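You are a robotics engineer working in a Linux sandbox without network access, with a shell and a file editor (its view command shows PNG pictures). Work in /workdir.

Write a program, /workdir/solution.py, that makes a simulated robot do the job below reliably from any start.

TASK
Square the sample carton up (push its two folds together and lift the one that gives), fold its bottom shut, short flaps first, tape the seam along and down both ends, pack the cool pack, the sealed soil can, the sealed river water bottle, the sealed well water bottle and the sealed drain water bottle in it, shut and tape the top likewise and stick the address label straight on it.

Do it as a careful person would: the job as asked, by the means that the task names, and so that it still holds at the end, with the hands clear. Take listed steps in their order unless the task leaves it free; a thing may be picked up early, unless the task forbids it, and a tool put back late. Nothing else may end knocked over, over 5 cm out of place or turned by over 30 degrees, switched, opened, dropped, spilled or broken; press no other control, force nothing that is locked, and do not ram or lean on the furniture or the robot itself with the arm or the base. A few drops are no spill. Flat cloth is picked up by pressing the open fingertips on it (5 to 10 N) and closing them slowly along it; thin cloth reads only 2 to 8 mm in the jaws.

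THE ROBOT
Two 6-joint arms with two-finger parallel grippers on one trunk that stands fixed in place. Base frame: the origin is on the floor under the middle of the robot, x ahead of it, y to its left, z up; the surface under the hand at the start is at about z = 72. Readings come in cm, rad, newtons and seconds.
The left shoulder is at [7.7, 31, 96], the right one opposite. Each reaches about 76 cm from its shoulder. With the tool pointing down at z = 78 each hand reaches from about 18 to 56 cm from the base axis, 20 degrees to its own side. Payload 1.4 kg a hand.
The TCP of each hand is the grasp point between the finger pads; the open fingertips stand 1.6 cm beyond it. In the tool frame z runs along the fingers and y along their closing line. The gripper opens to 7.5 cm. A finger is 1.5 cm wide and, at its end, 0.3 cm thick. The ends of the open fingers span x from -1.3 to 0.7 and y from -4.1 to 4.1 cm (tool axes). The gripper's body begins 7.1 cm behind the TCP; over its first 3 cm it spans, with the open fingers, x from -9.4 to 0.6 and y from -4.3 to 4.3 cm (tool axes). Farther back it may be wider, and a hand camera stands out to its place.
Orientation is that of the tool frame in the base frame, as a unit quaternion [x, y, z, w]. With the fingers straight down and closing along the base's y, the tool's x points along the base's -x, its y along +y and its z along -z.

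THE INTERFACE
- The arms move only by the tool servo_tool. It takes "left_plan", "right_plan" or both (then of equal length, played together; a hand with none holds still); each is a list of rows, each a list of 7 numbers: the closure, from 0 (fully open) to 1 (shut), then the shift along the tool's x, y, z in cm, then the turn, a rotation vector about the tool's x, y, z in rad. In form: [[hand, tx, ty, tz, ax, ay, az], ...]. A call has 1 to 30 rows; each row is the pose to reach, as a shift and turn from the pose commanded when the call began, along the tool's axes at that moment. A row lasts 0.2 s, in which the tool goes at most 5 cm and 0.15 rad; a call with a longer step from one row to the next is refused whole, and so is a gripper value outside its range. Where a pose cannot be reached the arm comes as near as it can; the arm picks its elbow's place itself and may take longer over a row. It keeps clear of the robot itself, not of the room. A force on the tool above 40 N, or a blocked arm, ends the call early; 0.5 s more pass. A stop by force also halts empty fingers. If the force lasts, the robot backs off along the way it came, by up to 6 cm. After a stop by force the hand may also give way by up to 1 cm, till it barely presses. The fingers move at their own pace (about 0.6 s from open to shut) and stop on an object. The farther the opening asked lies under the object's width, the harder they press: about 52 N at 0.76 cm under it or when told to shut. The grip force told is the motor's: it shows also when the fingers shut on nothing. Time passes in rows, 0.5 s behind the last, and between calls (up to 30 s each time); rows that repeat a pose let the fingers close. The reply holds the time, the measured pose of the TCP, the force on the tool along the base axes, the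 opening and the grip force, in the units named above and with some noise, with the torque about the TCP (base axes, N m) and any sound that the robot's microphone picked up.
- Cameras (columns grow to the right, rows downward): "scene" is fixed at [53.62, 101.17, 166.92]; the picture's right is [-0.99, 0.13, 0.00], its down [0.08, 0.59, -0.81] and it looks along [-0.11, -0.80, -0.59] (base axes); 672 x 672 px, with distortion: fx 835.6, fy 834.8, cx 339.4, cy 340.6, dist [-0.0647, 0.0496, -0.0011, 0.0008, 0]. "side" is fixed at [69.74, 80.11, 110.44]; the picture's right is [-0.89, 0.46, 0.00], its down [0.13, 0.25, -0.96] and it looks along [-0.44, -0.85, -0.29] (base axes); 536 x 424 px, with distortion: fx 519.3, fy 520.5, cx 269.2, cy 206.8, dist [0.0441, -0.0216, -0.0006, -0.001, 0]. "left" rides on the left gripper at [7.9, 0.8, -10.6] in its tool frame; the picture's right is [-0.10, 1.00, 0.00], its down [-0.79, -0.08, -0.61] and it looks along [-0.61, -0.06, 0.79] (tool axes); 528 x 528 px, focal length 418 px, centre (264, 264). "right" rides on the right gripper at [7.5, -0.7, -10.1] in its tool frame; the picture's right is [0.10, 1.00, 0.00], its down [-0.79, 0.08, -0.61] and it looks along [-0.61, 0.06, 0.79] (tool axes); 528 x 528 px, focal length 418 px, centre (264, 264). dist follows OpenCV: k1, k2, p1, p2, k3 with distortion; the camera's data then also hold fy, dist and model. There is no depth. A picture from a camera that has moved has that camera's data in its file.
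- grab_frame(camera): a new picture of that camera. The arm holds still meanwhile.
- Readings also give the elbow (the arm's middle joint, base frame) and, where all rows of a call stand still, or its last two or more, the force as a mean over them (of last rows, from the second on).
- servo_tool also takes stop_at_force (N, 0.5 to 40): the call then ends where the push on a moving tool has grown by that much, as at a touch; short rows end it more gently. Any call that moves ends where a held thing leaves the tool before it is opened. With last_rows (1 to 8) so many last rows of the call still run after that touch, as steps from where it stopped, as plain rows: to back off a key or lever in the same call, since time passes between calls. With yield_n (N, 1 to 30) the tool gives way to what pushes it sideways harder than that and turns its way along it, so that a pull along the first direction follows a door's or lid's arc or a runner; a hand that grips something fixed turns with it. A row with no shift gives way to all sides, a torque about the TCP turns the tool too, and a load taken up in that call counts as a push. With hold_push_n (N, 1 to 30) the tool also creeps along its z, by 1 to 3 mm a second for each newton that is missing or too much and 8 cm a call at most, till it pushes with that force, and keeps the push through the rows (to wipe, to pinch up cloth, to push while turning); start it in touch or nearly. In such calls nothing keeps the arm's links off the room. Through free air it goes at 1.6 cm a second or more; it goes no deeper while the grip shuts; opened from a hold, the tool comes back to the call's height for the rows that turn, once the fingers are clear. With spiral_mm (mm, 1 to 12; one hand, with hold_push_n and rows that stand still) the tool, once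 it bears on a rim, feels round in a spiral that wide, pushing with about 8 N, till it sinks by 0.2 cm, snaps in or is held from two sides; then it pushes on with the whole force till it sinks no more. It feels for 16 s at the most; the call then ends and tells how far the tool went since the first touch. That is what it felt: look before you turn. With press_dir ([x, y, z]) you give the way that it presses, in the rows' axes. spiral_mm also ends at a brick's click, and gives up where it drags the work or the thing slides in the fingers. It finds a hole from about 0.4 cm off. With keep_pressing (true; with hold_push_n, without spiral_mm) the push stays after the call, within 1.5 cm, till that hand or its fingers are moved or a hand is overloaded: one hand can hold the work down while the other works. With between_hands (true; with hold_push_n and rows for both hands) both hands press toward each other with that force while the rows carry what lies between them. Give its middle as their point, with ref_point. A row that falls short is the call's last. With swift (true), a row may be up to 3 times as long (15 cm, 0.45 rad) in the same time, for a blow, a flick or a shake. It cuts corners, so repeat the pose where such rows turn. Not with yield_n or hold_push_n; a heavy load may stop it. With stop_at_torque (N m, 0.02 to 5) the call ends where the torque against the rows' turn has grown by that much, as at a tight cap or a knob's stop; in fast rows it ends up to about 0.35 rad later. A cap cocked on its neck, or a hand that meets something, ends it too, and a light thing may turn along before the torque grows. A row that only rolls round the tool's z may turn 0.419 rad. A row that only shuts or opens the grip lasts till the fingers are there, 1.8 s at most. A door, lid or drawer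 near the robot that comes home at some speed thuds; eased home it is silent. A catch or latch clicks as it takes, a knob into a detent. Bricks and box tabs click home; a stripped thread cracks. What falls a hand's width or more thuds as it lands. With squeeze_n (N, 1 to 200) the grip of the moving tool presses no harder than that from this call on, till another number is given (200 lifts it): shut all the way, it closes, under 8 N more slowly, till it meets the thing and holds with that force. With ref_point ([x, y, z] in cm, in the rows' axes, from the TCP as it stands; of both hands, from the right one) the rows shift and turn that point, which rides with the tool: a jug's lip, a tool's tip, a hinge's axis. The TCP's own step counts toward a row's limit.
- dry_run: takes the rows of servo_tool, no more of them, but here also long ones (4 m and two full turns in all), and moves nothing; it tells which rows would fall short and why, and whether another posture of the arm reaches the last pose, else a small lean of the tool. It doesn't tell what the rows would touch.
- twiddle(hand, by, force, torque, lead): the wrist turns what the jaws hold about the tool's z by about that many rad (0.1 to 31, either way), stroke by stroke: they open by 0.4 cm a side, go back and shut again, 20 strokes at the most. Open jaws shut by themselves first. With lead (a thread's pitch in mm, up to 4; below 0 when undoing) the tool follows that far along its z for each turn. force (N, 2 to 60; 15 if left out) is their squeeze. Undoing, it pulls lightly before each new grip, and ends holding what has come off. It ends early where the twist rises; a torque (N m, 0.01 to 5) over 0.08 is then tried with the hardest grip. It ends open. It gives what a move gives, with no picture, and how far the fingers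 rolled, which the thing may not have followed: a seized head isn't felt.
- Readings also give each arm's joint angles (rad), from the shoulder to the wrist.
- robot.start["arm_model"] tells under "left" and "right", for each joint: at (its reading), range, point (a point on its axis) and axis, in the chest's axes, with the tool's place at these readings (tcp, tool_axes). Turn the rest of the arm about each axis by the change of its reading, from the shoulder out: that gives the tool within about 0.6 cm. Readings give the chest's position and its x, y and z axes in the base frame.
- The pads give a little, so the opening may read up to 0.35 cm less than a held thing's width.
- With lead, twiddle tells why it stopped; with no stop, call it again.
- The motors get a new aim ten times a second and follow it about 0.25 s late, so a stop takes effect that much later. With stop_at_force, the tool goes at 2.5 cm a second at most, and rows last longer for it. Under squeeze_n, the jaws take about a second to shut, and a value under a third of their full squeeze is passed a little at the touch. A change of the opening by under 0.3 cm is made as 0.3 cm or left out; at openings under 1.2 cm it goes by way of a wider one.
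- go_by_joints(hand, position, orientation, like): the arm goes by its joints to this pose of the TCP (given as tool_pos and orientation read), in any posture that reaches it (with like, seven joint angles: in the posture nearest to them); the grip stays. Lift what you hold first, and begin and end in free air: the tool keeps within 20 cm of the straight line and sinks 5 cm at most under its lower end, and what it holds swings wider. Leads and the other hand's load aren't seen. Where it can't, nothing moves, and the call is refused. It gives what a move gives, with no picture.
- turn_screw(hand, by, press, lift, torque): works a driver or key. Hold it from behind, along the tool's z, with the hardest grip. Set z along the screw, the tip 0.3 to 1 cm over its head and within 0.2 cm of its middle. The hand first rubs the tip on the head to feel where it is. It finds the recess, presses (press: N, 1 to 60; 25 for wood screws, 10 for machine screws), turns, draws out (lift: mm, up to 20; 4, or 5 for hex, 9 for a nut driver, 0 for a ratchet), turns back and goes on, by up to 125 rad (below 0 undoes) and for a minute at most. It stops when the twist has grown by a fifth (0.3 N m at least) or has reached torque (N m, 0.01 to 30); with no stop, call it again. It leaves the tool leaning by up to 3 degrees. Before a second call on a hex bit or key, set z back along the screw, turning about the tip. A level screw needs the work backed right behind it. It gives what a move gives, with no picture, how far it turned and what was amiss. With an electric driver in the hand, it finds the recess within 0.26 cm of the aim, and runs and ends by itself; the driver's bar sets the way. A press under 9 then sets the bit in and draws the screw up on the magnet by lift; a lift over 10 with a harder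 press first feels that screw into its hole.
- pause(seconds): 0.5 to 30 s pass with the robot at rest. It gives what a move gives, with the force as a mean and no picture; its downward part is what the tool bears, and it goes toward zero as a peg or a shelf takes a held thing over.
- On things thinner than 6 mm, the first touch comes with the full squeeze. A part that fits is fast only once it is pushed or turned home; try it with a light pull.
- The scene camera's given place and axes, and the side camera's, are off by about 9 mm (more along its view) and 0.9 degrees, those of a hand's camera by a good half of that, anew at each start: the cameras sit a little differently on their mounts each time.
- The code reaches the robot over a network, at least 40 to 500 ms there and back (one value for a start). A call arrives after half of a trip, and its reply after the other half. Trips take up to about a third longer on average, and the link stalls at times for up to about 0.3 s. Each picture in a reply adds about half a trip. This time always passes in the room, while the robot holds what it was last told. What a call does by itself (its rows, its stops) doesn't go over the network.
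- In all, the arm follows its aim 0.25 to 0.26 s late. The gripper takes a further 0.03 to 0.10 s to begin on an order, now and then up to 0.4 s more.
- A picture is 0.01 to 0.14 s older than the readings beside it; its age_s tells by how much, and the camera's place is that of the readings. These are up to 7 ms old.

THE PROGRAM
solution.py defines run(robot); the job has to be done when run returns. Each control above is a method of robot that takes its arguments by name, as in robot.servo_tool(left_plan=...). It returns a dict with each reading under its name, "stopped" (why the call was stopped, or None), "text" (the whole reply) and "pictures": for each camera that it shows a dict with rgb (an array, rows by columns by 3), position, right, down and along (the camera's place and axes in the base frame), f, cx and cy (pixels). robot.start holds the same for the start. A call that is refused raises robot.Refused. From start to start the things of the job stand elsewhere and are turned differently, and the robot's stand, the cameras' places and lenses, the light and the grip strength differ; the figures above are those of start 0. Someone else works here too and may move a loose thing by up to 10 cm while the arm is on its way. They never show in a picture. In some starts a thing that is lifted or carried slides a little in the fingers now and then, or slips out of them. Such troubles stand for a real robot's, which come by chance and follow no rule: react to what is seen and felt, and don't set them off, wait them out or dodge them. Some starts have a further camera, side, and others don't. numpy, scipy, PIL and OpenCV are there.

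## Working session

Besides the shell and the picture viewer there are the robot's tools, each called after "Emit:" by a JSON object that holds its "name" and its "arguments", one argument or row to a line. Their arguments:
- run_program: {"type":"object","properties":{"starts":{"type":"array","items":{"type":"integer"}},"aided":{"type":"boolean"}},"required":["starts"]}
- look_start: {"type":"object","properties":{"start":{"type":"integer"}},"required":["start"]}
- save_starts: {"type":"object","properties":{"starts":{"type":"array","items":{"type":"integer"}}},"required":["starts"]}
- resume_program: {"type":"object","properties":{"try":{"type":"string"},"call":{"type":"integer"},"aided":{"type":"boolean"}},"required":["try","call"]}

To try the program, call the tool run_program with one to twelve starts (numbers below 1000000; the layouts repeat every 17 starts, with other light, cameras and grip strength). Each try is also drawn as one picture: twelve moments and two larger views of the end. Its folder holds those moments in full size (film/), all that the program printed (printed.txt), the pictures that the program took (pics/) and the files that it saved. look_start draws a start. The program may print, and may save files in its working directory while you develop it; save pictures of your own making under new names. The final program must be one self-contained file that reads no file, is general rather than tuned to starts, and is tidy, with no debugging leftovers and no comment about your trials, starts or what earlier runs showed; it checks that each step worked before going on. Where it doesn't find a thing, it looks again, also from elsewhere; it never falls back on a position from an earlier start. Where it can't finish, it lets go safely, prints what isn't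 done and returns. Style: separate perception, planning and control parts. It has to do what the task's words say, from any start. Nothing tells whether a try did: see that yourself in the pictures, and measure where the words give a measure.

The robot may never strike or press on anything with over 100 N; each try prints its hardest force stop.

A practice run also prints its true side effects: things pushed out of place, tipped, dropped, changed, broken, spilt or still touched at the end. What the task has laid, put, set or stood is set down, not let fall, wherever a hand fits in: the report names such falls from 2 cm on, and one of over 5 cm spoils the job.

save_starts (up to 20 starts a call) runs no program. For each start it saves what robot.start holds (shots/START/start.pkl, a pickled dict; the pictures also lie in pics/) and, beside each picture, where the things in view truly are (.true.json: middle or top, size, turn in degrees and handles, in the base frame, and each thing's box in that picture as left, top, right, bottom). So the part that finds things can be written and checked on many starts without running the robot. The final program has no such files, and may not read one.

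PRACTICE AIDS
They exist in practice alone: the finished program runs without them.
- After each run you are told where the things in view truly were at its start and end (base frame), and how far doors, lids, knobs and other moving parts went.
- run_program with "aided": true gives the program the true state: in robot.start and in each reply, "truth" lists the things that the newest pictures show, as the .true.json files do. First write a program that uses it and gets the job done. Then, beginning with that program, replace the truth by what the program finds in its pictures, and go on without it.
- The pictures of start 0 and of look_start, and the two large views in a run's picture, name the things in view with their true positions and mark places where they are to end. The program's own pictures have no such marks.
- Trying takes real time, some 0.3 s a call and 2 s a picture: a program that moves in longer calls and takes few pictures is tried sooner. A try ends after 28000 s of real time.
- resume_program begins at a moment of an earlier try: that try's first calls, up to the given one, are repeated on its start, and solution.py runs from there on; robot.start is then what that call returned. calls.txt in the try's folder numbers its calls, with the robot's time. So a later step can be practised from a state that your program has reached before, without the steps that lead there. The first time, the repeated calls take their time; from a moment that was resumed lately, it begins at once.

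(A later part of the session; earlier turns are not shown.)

```bash
cd /workdir; cat src/a_geometry.py src/b_robot.py src/b_things.py
```

```text
"""Erect, tape, pack, close and label the sample carton with two soft arms.

The program has five parts: geometry, models (robot and things), control, perception and planning,
followed by the job itself. Lengths are in cm and forces in N. Joint angles are in rad, all other
angles in degrees.
"""
import itertools
import math

import cv2
import numpy as np
from scipy.optimize import least_squares
from scipy.sparse.csgraph import dijkstra
from scipy.spatial.transform import Rotation

# =====================================================================================================
# Geometry
# =====================================================================================================

X, Y, Z = np.eye(3)
ZERO = np.zeros(3)
TABLE_Z = 72.0
LEFT, RIGHT = 'left', 'right'
HANDS = (LEFT, RIGHT)
OTHER = {LEFT: RIGHT, RIGHT: LEFT}


class Setback(Exception):
    """A step did not work out."""


def norm(v):
    return np.linalg.norm(v, axis=-1)


def unit(v):
    v = np.asarray(v, float)
    return v / norm(v)[..., None]


def sin(degrees):
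    return np.sin(np.radians(degrees))


def cos(degrees):
    return np.cos(np.radians(degrees))


def wrap(degrees, period=360):
    return (degrees + period / 2) % period - period / 2


def heading(degrees):
    """The level unit vector of a compass direction."""
    return np.stack([cos(degrees), sin(degrees), 0 * cos(degrees)], -1)


def bearing(v):
    return np.degrees(np.arctan2(v[..., 1], v[..., 0]))


def spin(axis, radians):
    """Rotation matrices about coordinate axis 0, 1 or 2, for any array of angles."""
    c, s = np.cos(radians), np.sin(radians)
    i, j = (axis + 1) % 3, (axis + 2) % 3
    out = np.zeros(np.shape(radians) + (3, 3))
    out[..., axis, axis] = 1
    out[..., i, i], out[..., i, j], out[..., j, i], out[..., j, j] = c, -s, s, c
    return out


def turn(axis, degrees):
    return from_rotvec(np.asarray(axis, float) * math.radians(degrees))


def from_rotvec(v):
    return Rotation.from_rotvec(v).as_matrix()


def to_rotvec(rot):
    return Rotation.from_matrix(rot).as_rotvec()


def apply(rot, v):
    return (rot @ np.asarray(v, float)[..., None])[..., 0]


def aim(head, dip, roll=0):
    """Tool orientation: fingers point to `head`, `dip` below level; unrolled, they close level."""
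    return spin(2, np.radians(head)) @ spin(1, np.radians(90 + np.asarray(dip))) @ spin(2, np.radians(roll))


def grid(*axes):
    return np.array(list(itertools.product(*axes)), float)


class Place:
    """A position and direction on the table, with level axes u and v."""

    def __init__(self, x=0.0, y=0.0, yaw=0.0):
        self.origin = np.array([x, y, TABLE_Z], float)
        self.yaw = float(yaw)
        self.rot = spin(2, math.radians(yaw))
        self.u, self.v = self.rot[:, 0], self.rot[:, 1]

    @property
    def numbers(self):
        return np.array([*self.origin[:2], self.yaw])

    def at(self, u, v=0.0, height=0.0):
        return self.origin + u * self.u + v * self.v + height * Z

    def world(self, points):
        return self.origin + np.asarray(points, float) @ self.rot.T

    def local(self, points):
        return (np.asarray(points, float) - self.origin) @ self.rot

    def aim(self, head, dip, roll=0):
        return aim(self.yaw + head, dip, roll)

    def moved(self, u=0.0, v=0.0, yaw=0.0):
        return Place(*self.at(u, v)[:2], self.yaw + yaw)

    def toward(self, other, share):
        step = other.numbers - self.numbers
        return Place(*(self.numbers + share * np.array([step[0], step[1], wrap(step[2])])))

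    def distance(self, other):
        return float(norm(self.origin - other.origin))


class Solid:
    """A block, whose upright edges may be rounded by `radius`; an obstacle for the arms."""

    def __init__(self, centre, half, rot=np.eye(3), radius=0.0):
        self.centre, self.half = np.array(centre, float), np.array(half, float)
        self.rot, self.radius = rot, radius

    @classmethod
    def on(cls, place, us, vs, heights, radius=0.0):
        """The block that spans these ranges in a place's axes."""
        spans = np.array([us, vs, heights], float)
        return cls(place.world(spans.mean(1)), np.ptp(spans, axis=1) / 2, place.rot, radius)

    @classmethod
    def post(cls, x, y, radius, bottom, top):
        return cls([x, y, (bottom + top) / 2], [0, 0, (top - bottom) / 2], radius=radius)

    def distance(self, points):
        d = np.abs((points - self.centre) @ self.rot) - self.half
        a, b, up = d[..., 0], d[..., 1], d[..., 2]
        out = np.hypot(np.maximum(a, 0), np.maximum(b, 0)) + np.minimum(np.maximum(a, b), 0) - self.radius
        return np.hypot(np.maximum(out, 0), np.maximum(up, 0)) + np.minimum(np.maximum(out, up), 0)


def clearance(centres, radii, solids):
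    """Least distance of sets of spheres (..., n, 3) from the solids."""
    least = np.full(centres.shape[:-2], 99.0)
    for solid in solids:
        least = np.minimum(least, (solid.distance(centres) - radii).min(-1))
    return least


def separation(centres, radii, other_centres, other_radii):
    """Least distance between two sets of spheres."""
    squares = ((centres ** 2).sum(-1)[..., :, None] + (other_centres ** 2).sum(-1)[..., None, :]
               - 2 * centres @ np.swapaxes(other_centres, -1, -2))
    return (np.sqrt(np.maximum(squares, 0)) - radii[:, None] - other_radii).min((-1, -2))


TIP = np.array([0.1, 0.0, 1.6])          # the shut fingertips in the tool frame


class Target:
    """A pose of the TCP with the finger gap (None: as it is) and the wrench to exert there."""

    def __init__(self, pos, rot, gap=None, wrench=np.zeros(6)):
        self.pos, self.rot, self.gap, self.wrench = np.array(pos, float), rot, gap, wrench

    @classmethod
    def tip(cls, point, rot, gap=None, offset=TIP):
        """The pose that brings a point of the tool, by default the fingertips, to `point`."""
        return cls(np.asarray(point, float) - rot @ offset, rot, gap)

    def point(self, offset=TIP):
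        return self.pos + self.rot @ offset

    def shifted(self, shift):
        return Target(self.pos + shift, self.rot, self.gap, self.wrench)

    def raised(self, height):
        return self.shifted(height * Z)

    def backed(self, distance):
        return self.shifted(-distance * self.rot[:, 2])

    def opened(self, gap):
        return Target(self.pos, self.rot, gap, self.wrench)

    def slack(self):
        return Target(self.pos, self.rot, self.gap)

    def pushing(self, force, moment=ZERO, at=TIP):
        """The same pose, exerting `force` at a point of the tool and `moment` (N m)."""
        return Target(self.pos, self.rot, self.gap, np.r_[force, np.cross(self.rot @ at / 100, force) + moment])

    def carried(self, source, goal):
        """This pose after what it holds has gone from one place to another."""
        change = goal.rot @ source.rot.T
        wrench = np.r_[change @ self.wrench[:3], change @ self.wrench[3:]]
        return Target(goal.world(source.local(self.pos)), change @ self.rot, self.gap, wrench)

    def toward(self, other, share):
        rot = self.rot @ from_rotvec(share * to_rotvec(self.rot.T @ other.rot))
        return Target(self.pos + share * (other.pos - self.pos), rot, self.gap + share * (other.gap - self.gap),
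                      self.wrench + share * (other.wrench - self.wrench))


# =====================================================================================================
# Model of the robot
# =====================================================================================================

JOINT_LOW = np.array([-2.583, -1.536, 0.035, -1.536, 0.035, -2.059])
JOINT_HIGH = np.array([3.019, 2.059, 3.054, 1.536, 3.107, 2.059])
STIFFNESS = np.array([80, 80, 80, 10, 10, 10.0])                    # N m / rad
STICTION = np.radians([0.3, 0.55, 0.5, 0.35, 0.5, 0.45])            # how far a moving joint trails
FLEX = np.array([1, 1, 1, 3, 3, 3]) / 1000                          # rad / N m, unseen by the motors
PLAY = np.array([2.6, 2.6, 2.6, 2, 4.5, 4.5]) / 1000                # rad to either side, unseen too
UPPER_ARM, FOREARM, WRIST = 26.4, np.array([24.5, 0, 6.0]), 7.4
TCP = np.array([4.4, 0, 16.63])                                     # from the wrist, in tool axes
FULL_GAP = 7.5

# Spheres that cover the hand: x, y, z, radius. A finger's y counts from its pad.
FINGER = np.array([
    [0.1, 0.2, 1.15, 0.5], [-0.1, 0.3, 0.2, 0.75], [-1.4, 0.3, -0.3, 0.6], [-0.3, 0.5, -1.2, 1.0],
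    [-2.4, 0.5, -1.4, 0.9], [-0.6, 0.9, -2.9, 1.4], [-3.0, 0.8, -3.0, 1.3], [-5.2, 0.8, -3.4, 1.1],
    [-7.3, 1.0, -4.4, 1.1], [-0.8, 1.4, -5.0, 1.7], [-3.5, 1.4, -5.0, 1.7], [-6.2, 1.4, -5.4, 1.6],
    [-8.4, 1.5, -5.2, 1.3], [-0.9, 2.0, -6.6, 1.7], [-8.0, 2.0, -6.4, 1.6]])
PALM = np.array([[x, y, -7.6, 1.9] for x in (-1, -4.4, -7.8) for y in (-3, 0, 3)] + [
    [-8, 0, -10.3, 2], [-4.4, 0, -11, 3.1], [-4.4, 0, -14, 3.1], [-4.4, 0, -17, 3.3],
    [1, 0, -12.2, 0.9], [4.5, 0, -12.2, 0.9], [8.2, 0, -12, 1.9]])
HAND = np.vstack([FINGER, FINGER * [1, -1, 1, 1], PALM])
HAND_SIDE = np.r_[np.ones(len(FINGER)), -np.ones(len(FINGER)), np.zeros(len(PALM))]
RADII = np.r_[HAND[:, 3], 3.3, 3.3, 3.5, 4.0, [3.2] * 5, 4.5, [3.3] * 4]
FROM_TIP = np.r_[norm(HAND[:, :3] - TIP), np.full(len(RADII) - len(HAND), 20.0)]

BEAM = Solid([3.8, 0, 82.4], [11.9, 43.3, 2.6])
TRUNK = [BEAM, Solid.post(0, 0, 6.5, 0, 85), Solid.post(-3.5, 0, 2.5, 85, 170)]
SHOULDERS = [Solid.post(6, y, 4.5, 85, 99) for y in (30, -30)]


def hand_spheres(pos, rot, gap):
    local = HAND[:, :3] + np.asarray(gap, float)[..., None, None] / 2 * HAND_SIDE[:, None] * Y
    return pos[..., None, :] + local @ np.swapaxes(rot, -1, -2)


class Arm:
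    """Kinematics of one arm. Methods take single postures or arrays of them."""

    def __init__(self, side):
        self.sign = -1 if side == LEFT else 1
        self.base = np.array([6.0, -30.0 * self.sign, 96.0])
        self.offset = np.zeros(6)            # true joint angles less their readings

    def chain(self, q):
        """Points on the six joint axes, the axes, the forearm's axes and the tool's."""
        yaw = spin(2, self.sign * q[..., 0])
        shoulder = self.base + 2 * yaw[..., 0]
        elbow = shoulder + UPPER_ARM * (yaw @ spin(1, q[..., 1]))[..., 2]
        forearm = yaw @ spin(1, q[..., 1] + q[..., 2] - math.pi / 2)
        knuckle = elbow + forearm @ FOREARM
        link = forearm @ spin(1, q[..., 3])
        wrist = knuckle + WRIST * link[..., 0]
        tool = (link @ spin(2, self.sign * (math.pi / 2 - q[..., 4])) @ spin(0, self.sign * q[..., 5])
                @ spin(1, math.pi / 2))
        points = np.stack([self.base + 0 * wrist, shoulder, elbow, knuckle, wrist, wrist], -2)
        axes = np.stack([self.sign * yaw[..., 2], yaw[..., 1], yaw[..., 1], yaw[..., 1],
                         -self.sign * link[..., 2], self.sign * tool[..., 2]], -2)
        return points, axes, forearm, tool

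    def pose(self, q):
        points, _, _, tool = self.chain(q)
        return points[..., 5, :] + tool @ TCP, tool

    def solve(self, pos, rot):
        """Joint angles for a pose, and how far (rad) they keep from the arm's limits."""
        d = pos - rot @ TCP - self.base
        yaw = np.arctan2(d[..., 1], d[..., 0])
        out = heading(np.degrees(yaw))
        x, y, z = (np.broadcast_to(rot[..., i], d.shape) for i in range(3))
        sideways = np.arcsin(np.clip((z * np.cross(Z, out)).sum(-1), -1, 1))
        dip = np.arctan2(-z[..., 2], (z * out).sum(-1))
        radial = np.hypot(d[..., 0], d[..., 1]) - 2 - WRIST * np.cos(dip)
        rise = d[..., 2] + WRIST * np.sin(dip)
        span, length = np.hypot(radial, rise), norm(FOREARM)
        bend = np.arccos(np.clip((span ** 2 - UPPER_ARM ** 2 - length ** 2) / (2 * UPPER_ARM * length), -1, 1))
        lift = np.arctan2(radial, rise) - np.arctan2(length * np.sin(bend), UPPER_ARM + length * np.cos(bend))
        elbow = bend + math.atan2(FOREARM[2], FOREARM[0])
        up = out * np.sin(dip)[..., None] + Z * np.cos(dip)[..., None]
        roll = np.arctan2((y * up).sum(-1), -(x * up).sum(-1))
        pitch = wrap(dip - lift - elbow + math.pi / 2, 2 * math.pi)
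        q = np.stack([self.sign * yaw, lift, elbow, pitch, math.pi / 2 - self.sign * sideways,
                      self.sign * roll], -1)
        return q, np.minimum(self.leeway(q), (UPPER_ARM + length - span) / 10)

    def leeway(self, q):
        reading = q - self.offset
        return np.minimum(reading - JOINT_LOW, JOINT_HIGH - reading).min(-1)

    def torques(self, q, wrench):
        """Joint torques (N m) that exert a wrench at the TCP."""
        points, axes, _, tool = self.chain(q)
        lever = ((points[..., 5, :] + tool @ TCP)[..., None, :] - points) / 100
        return (axes * (np.cross(lever, wrench[..., None, :3]) + wrench[..., None, 3:])).sum(-1)

    def weight_torques(self, q):
        """Joint torques (N m) that bear the arm's own weight."""
        points, axes, _, tool = self.chain(q)
        shoulder, elbow, knuckle, wrist = (points[..., i, :] for i in range(1, 5))
        links = ((12.0, (shoulder + elbow) / 2, 2), (8.5, (elbow + knuckle) / 2, 3),
                 (4.5, (knuckle + wrist) / 2, 4), (9.0, wrist + 5 * tool[..., 2], 6))
        return sum(weight * (axes * np.cross(centre[..., None, :] - points, Z / 100)).sum(-1)
                   * (np.arange(6) < bearers) for weight, centre, bearers in links)

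    def bending(self, q, wrench, drag):
        """True joint angles less their readings, in this posture and under this wrench."""
        torques = self.weight_torques(q) + self.torques(q, wrench)
        return self.offset - FLEX * torques - PLAY * np.tanh(torques / 0.12 + drag * [3, 0, 0, 0, 0, 0])

    def spheres(self, q, gap=0.0):
        """Centres of the spheres that cover the hand and the arm; RADII has their sizes."""
        points, axes, forearm, tool = self.chain(q)
        shoulder, elbow, knuckle, wrist = (points[..., i, :] for i in range(1, 5))
        up, crook = -self.sign * axes[..., 4, :], elbow + FOREARM[2] * forearm[..., 2]
        links = ([wrist + 3.5 * up, wrist + 6.5 * up, (wrist + knuckle) / 2 + 2 * up]
                 + [knuckle + (crook - knuckle) * t for t in np.arange(6) / 5]
                 + [elbow + (shoulder - elbow) * t for t in np.arange(5) / 5])
        return np.concatenate([hand_spheres(wrist + tool @ TCP, tool, gap), np.stack(links, -2)], -2)


def trunk_clearance(spheres):
    outer = len(HAND) + 6
    return np.minimum(clearance(spheres, RADII, TRUNK),
                      clearance(spheres[..., :outer, :], RADII[:outer], SHOULDERS))


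# =====================================================================================================
# Models of the things
# =====================================================================================================

# Classes of pixels. HIDDEN is whatever the robot covers or the picture doesn't hold.
PLAIN, TABLE, CARD, RED, GREEN, BLUE, AZURE, DARK, PALE, HIDDEN = range(10)
SEEN, DULL = frozenset(range(HIDDEN)), frozenset((PLAIN, DARK))
CORNERS = grid(*[(-1, 1)] * 3)


def cuboid(us, vs, heights):
    return grid(us, vs, heights)


def drum(u, v, radius, heights):
    rim = radius * heading(np.arange(0, 360, 22.5)) + [u, v, 0]
    return np.vstack([rim + height * Z for height in heights])


def patch(us, vs, height, step=2.0):
    return grid(*(np.linspace(*span, 1 + math.ceil(np.ptp(span) / step)) for span in (us, vs)), [height])


def ring(u, v, radii, height):
    return np.vstack([radius * heading(np.arange(0, 360, 45) + 22.5 * i) + [u, v, height]
                      for i, radius in enumerate(radii)])


def border(us, vs, height, step=3.0):
    return np.vstack([patch(us, (v, v), height, step) for v in vs] + [patch((u, u), vs, height, step) for u in us])


class Thing:
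    """A rigid thing on the table.

    pattern: groups of (points, the classes seen there), by which it is searched for.
    outlines: (convex pieces, their classes, the classes beside them), by which it is measured.
    blocks: (u range, v range, heights, rounding) that it fills.
    period: the turn that brings it onto itself; 0 if it is round.
    """

    def __init__(self, name, pattern, outlines, blocks, period):
        self.name, self.pattern, self.outlines, self.blocks, self.period = name, pattern, outlines, blocks, period
        self.radius = max(math.hypot(np.abs(us).max(), np.abs(vs).max()) + extra for us, vs, _, extra in blocks)
        self.place = None

    def solids(self, place=None):
        return [Solid.on(place or self.place, *block) for block in self.blocks]


class Item(Thing):
    """A thing to pack; the fingertips take it `grip_height` over its foot, where it is `width` wide."""

    def __init__(self, name, pattern, outlines, block, period, width, grip_height, weight):
        super().__init__(name, pattern, outlines, [block], period)
        self.width, self.grip_height, self.weight = width, grip_height, weight
        self.height, self.reach = block[2][1], max(0, block[0][1] - width / 2)


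def make_bottle(name, colour):
    pattern = [(ring(0, 0, (0.5, 1.0), 7.2), {colour}), (ring(0, 0, (2.9, 3.4), 7.2), SEEN - {colour})]
    outlines = [([drum(0, 0, 1.53, (6.15, 7.6))], {colour}, SEEN - {colour, DARK})]
    return Item(name, pattern, outlines, ((0, 0), (0, 0), (0, 7.6), 1.95), 0, 3.0, 6.1, 0.8)


def make_can():
    pattern = [(ring(0, 0, (0.8, 1.5, 2.1), 3.2), {PALE}), (ring(0, 0, (4.0, 4.6), 3.2), {TABLE})]
    outlines = [([drum(0, 0, 2.7, (0, 3.2))], SEEN - {TABLE}, {TABLE})]
    return Item('soil can', pattern, outlines, ((0, 0), (0, 0), (0, 3.2), 2.7), 0, 5.4, 1.0, 1.0)


def make_cool_pack():
    pattern = [(patch((-4, 4), (-1.9, 1.9), 2.4, 1.3), {AZURE}),
               (border((-6.2, 6.2), (-3.9, 3.9), 2.0), SEEN - {AZURE})]
    outlines = [([cuboid((-4.7, 4.7), (-2.3, 2.3), (0, 2.4)), cuboid((-4.9, 4.9), (-2.6, 2.6), (0.5, 1.9))],
                 {AZURE}, {TABLE})]
    return Item('cool pack', pattern, outlines, ((-5.8, 5.8), (-2.6, 2.6), (0, 2.4), 0), 180, 5.2, 0.5, 1.3)


class Table:
    """The table top. A wall stands behind it, and other furniture may stand at its sides."""

    def __init__(self, place, half):
        self.place, self.half = place, half

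    def inset(self, points):
        """How far points lie within the top's edges."""
        return (self.half - np.abs(self.place.local(points)[..., :2])).min(-1)

    def surroundings(self):
        depth, width = self.half
        return [Solid.on(self.place, (depth + 3, depth + 60), (-200, 200), (-70, 150))] + [
            Solid.on(self.place, (8 - depth, depth + 3), (side * (width + 9), side * (width + 90)), (-70, 14))
            for side in (-1, 1)]


class Leaflet(Thing):
    """The instruction card; it faces along -v and leans back."""

    WIDTH, FOOT, HEIGHT, LEAN = 21.0, 9.65, 26.5, 30

    def __init__(self):
        def face(us, height):
            v = height * sin(self.LEAN) / cos(self.LEAN) - self.FOOT
            return patch(us, (v, v), height, 4.0)

        across = -self.WIDTH, self.WIDTH
        pattern = [(face((-19, 19), height), {PALE, CARD, PLAIN}) for height in (2.0, 10.0, 20.0)] + [
            (patch((-19, 19), (-11.5, -11.5), 0.0, 4.0), {TABLE}),
            (np.vstack([patch((u, u), (-10, 2), 0.0, 3.0) for u in (-23, 23)]), {TABLE})]
        pieces = [np.vstack([face(across, height)[[0, -1]] for height in (0, self.HEIGHT)]),
                  cuboid(across, (-self.FOOT, self.FOOT), (0.2,))]
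        super().__init__('leaflet', pattern, [(pieces, {PALE, PLAIN}, {TABLE})],
                         [(across, (-self.FOOT, self.FOOT), (0, 0.4), 0), (across, (2, 7), (0, 19), 0)], 360)

    def solids(self, place=None):
        place, slope = place or self.place, self.HEIGHT / cos(self.LEAN) / 2
        rot = place.rot @ spin(0, math.radians(-self.LEAN))
        face = Solid(place.at(0, -self.FOOT) + rot @ [0, 0.3, slope], [self.WIDTH, 0.3, slope], rot)
        return super().solids(place) + [face]


LABEL_HEIGHT, LABEL_LENGTH = 7.5, 11.4


def make_feeder():
    """The feeder, placed by its label: the label's free end points along -v."""
    pattern = [(patch((-3, 3), (-5, 3), LABEL_HEIGHT), {PALE}),
               (patch((-3, 3), (4.7, 4.7), LABEL_HEIGHT), {BLUE, AZURE}),
               (np.vstack([patch((u, u), (0, 7), LABEL_HEIGHT) for u in (-4.9, 4.9)]), DULL),
               (patch((-3, 3), (7.2, 7.2), LABEL_HEIGHT), DULL)]
    outlines = [([cuboid((-3.8, 3.8), (-5.7, 5.7), (LABEL_HEIGHT,))], {PALE, BLUE, AZURE}, DULL | {TABLE})]
    return Thing('address label', pattern, outlines, [((-6, 6), (-3.3, 8.5), (0, 7.5), 0)], 360)


GUN_MID = 2.9                                                       # height of the lying gun's middle plane
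ROLLER, ROLL = np.array([14.15, -5.05, 0.0]), np.array([3.3, 0.9, 0.0])
ROLLER_RADIUS = 1.2
GUN_SPHERES = np.array(
    [[u, -1.7, 0, 1.9] for u in (-14, -11, -8, -5)]
    + [[*(ROLL + 3.2 * heading(angle) + side * Z), 2.3] for angle in range(0, 360, 45) for side in (-1, 1)]
    + [[u, v, side, 1.5] for u, v in (ROLLER[:2], (12.8, -3.2), (10.5, -3)) for side in (-1.6, 1.6)])


def make_gun():
    """The tape gun on its side; u runs from the handle to the head."""
    pattern = [(ring(*ROLL[:2], (1.5, 3.0), 5.3), {RED}), (ring(*ROLL[:2], (4.5, 4.7), 5.3), {CARD}),
               (patch((-14, -4.5), (-1.7, -1.7), 4.2, 1.0), {RED}), (ring(*ROLLER[:2], (0.5,), 5.0), DULL),
               (np.vstack([ring(*ROLLER[:2], (2.6,), 4.0)[[0, 6, 7]], ring(*ROLL[:2], (7.0,), 4.0)[1:4]]), {TABLE})]
    outlines = [([drum(*ROLL[:2], 3.75, (5.3,))], {RED}, {CARD}),
                ([cuboid((-15.2, -3.5), (-2.7, -0.7), (1.5, 4.3))], {RED}, {TABLE}),
                ([drum(*ROLL[:2], 5.35, (0.5, 5.3))], {CARD}, {TABLE}),
                ([drum(*ROLLER[:2], ROLLER_RADIUS, (0.4, 5.4))], DULL, {TABLE})]
    blocks = [((-15.4, -2), (-2.8, -0.6), (0, 4.5), 0), ((3.3, 3.3), (0.9, 0.9), (0, 5.8), 5.35),
              ((8, 15.4), (-6.3, -1.5), (0, 5.6), 0)]
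    return Thing('tape gun', pattern, outlines, blocks, 360)


HALF_LENGTH, HALF_WIDTH, BOARD = 11.7, 8.18, 0.36                   # of the walls' middle planes
FLAP, LONG_HINGE, SHORT_HINGE = 8.05, 5.07, 4.7                     # hinges: from the walls' middle
FLAT_ENDS, FLAT_SIDE = (-11.55, 27.6), LONG_HINGE + FLAP


def make_flat_carton():
    """The flat carton, placed by its lower long wall: folds at u = FLAT_ENDS, bottom flaps along -v."""
    inner = (FLAT_ENDS[0] + 1.5, FLAT_ENDS[1] - 1.5), (1.5 - FLAT_SIDE, FLAT_SIDE - 1.5)
    outer = (FLAT_ENDS[0] - 1.5, FLAT_ENDS[1] + 1.5), (-1.5 - FLAT_SIDE, FLAT_SIDE + 1.5)
    pattern = [(border(*inner, 1.0, 4.0), {CARD}), (border(*outer, 0.5, 4.0), SEEN - {CARD})]
    pieces = [cuboid(FLAT_ENDS, (-LONG_HINGE, LONG_HINGE), (0, 0.7)),
              cuboid((-11.3, 11.3), (-FLAT_SIDE, FLAT_SIDE), (0, 0.36)),
              cuboid((4.7, 27.3), (-FLAT_SIDE, FLAT_SIDE), (0.9, 1.25)),
              cuboid((-11.3, 27.3), (-12.75, 12.75), (0.4, 0.8))]
    blocks = [(FLAT_ENDS, (-FLAT_SIDE, FLAT_SIDE), (0, 1.3), 0)]
    return Thing('carton', pattern, [(pieces, {CARD}, {TABLE, PLAIN, PALE})], blocks, 360)


RIGHT_END, FAR_SIDE, LEFT_END, NEAR_SIDE = SIDES = (0, 90, 180, 270)        # the walls, by the way they face


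def panel(middle, along, normal, rise, low, high):
    """A sheet of board that reaches `along` to both sides and from low to high in the direction `rise`."""
    return Solid(middle + (low + high) / 2 * rise, [norm(along), BOARD / 2, (high - low) / 2],
                 np.array([unit(along), normal, rise]).T)


class Box:
    """The opened carton. It lies on a long wall, stands on its lower flaps or stands on its shut bottom."""

    name = 'carton'

    def __init__(self, place, shear, lying=False, on_flaps=True):
        self.place, self.shear, self.lying, self.on_flaps = place, shear, lying, on_flaps
        self.angles = dict.fromkeys(SIDES, 0.0)                     # of the upper flaps; 90 is shut

    @property
    def middle(self):
        """The height of the walls' middle."""
        return FLAT_SIDE if self.on_flaps else LONG_HINGE + BOARD / 2

    @property
    def top(self):
        """The height of the upper face when it is shut."""
        return self.middle + LONG_HINGE + BOARD / 2

    @property
    def numbers(self):
        return np.array([*self.place.numbers, self.shear, *self.angles.values()])

    def like(self, numbers):
        box = Box(Place(*numbers[:3]), numbers[3], self.lying, self.on_flaps)
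        box.angles = dict(zip(SIDES, numbers[4:]))
        return box

    def at(self, place=None, shear=None, angles=None):
        return self.like([*(place or self.place).numbers, shear or self.shear, *(angles or self.angles.values())])

    def upright(self):
        return Box(self.place, self.shear, on_flaps=False)

    def panels(self):
        """The walls, with the lower flaps, and the upper flaps."""
        a, b, panels = HALF_LENGTH * X, HALF_WIDTH * heading(self.shear), []
        for side, middle, along in zip(SIDES, (a, b, -a, -b), (b, -a, -b, a)):
            hinge, out, angle = LONG_HINGE if side % 180 else SHORT_HINGE, np.cross(unit(along), Z), self.angles[side]
            panels += [panel(middle, along, out, Z, -hinge - (FLAP if self.on_flaps else BOARD / 2), hinge),
                       panel(middle + hinge * Z, along - 0.35 * unit(along), cos(angle) * out + sin(angle) * Z,
                             cos(angle) * Z - sin(angle) * out, 0, FLAP)]
        if not self.on_flaps:
            panels.append(panel(-LONG_HINGE * Z, a, Z, Y, -HALF_WIDTH, HALF_WIDTH))
        rot = self.place.rot @ spin(0, math.pi / 2 * self.lying)
        centre = self.place.origin + (rot @ b + BOARD / 2 * Z if self.lying else self.middle * Z)
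        return [Solid(centre + rot @ solid.centre, solid.half, rot @ solid.rot) for solid in panels]

    def pieces(self):
        return [solid.centre + (CORNERS * solid.half) @ solid.rot.T for solid in self.panels()]

    def solids(self):
        corners = self.place.local(np.vstack(self.pieces()))
        return [Solid.on(self.place, *np.c_[corners.min(0), corners.max(0)])]

    def on_flap(self, side, angle, radius, along=0.0, proud=0.0):
        """A point on an upper flap at this angle, and the way that folds the flap further."""
        out = heading(self.place.yaw + side)
        half, hinge = (HALF_WIDTH, LONG_HINGE) if side % 180 else (HALF_LENGTH, SHORT_HINGE)
        push = -cos(angle) * out - sin(angle) * Z
        return (self.place.at(0, 0, self.middle + hinge) + half * out + along * np.cross(Z, out)
                + radius * (cos(angle) * Z - sin(angle) * out) - proud * push), push
```

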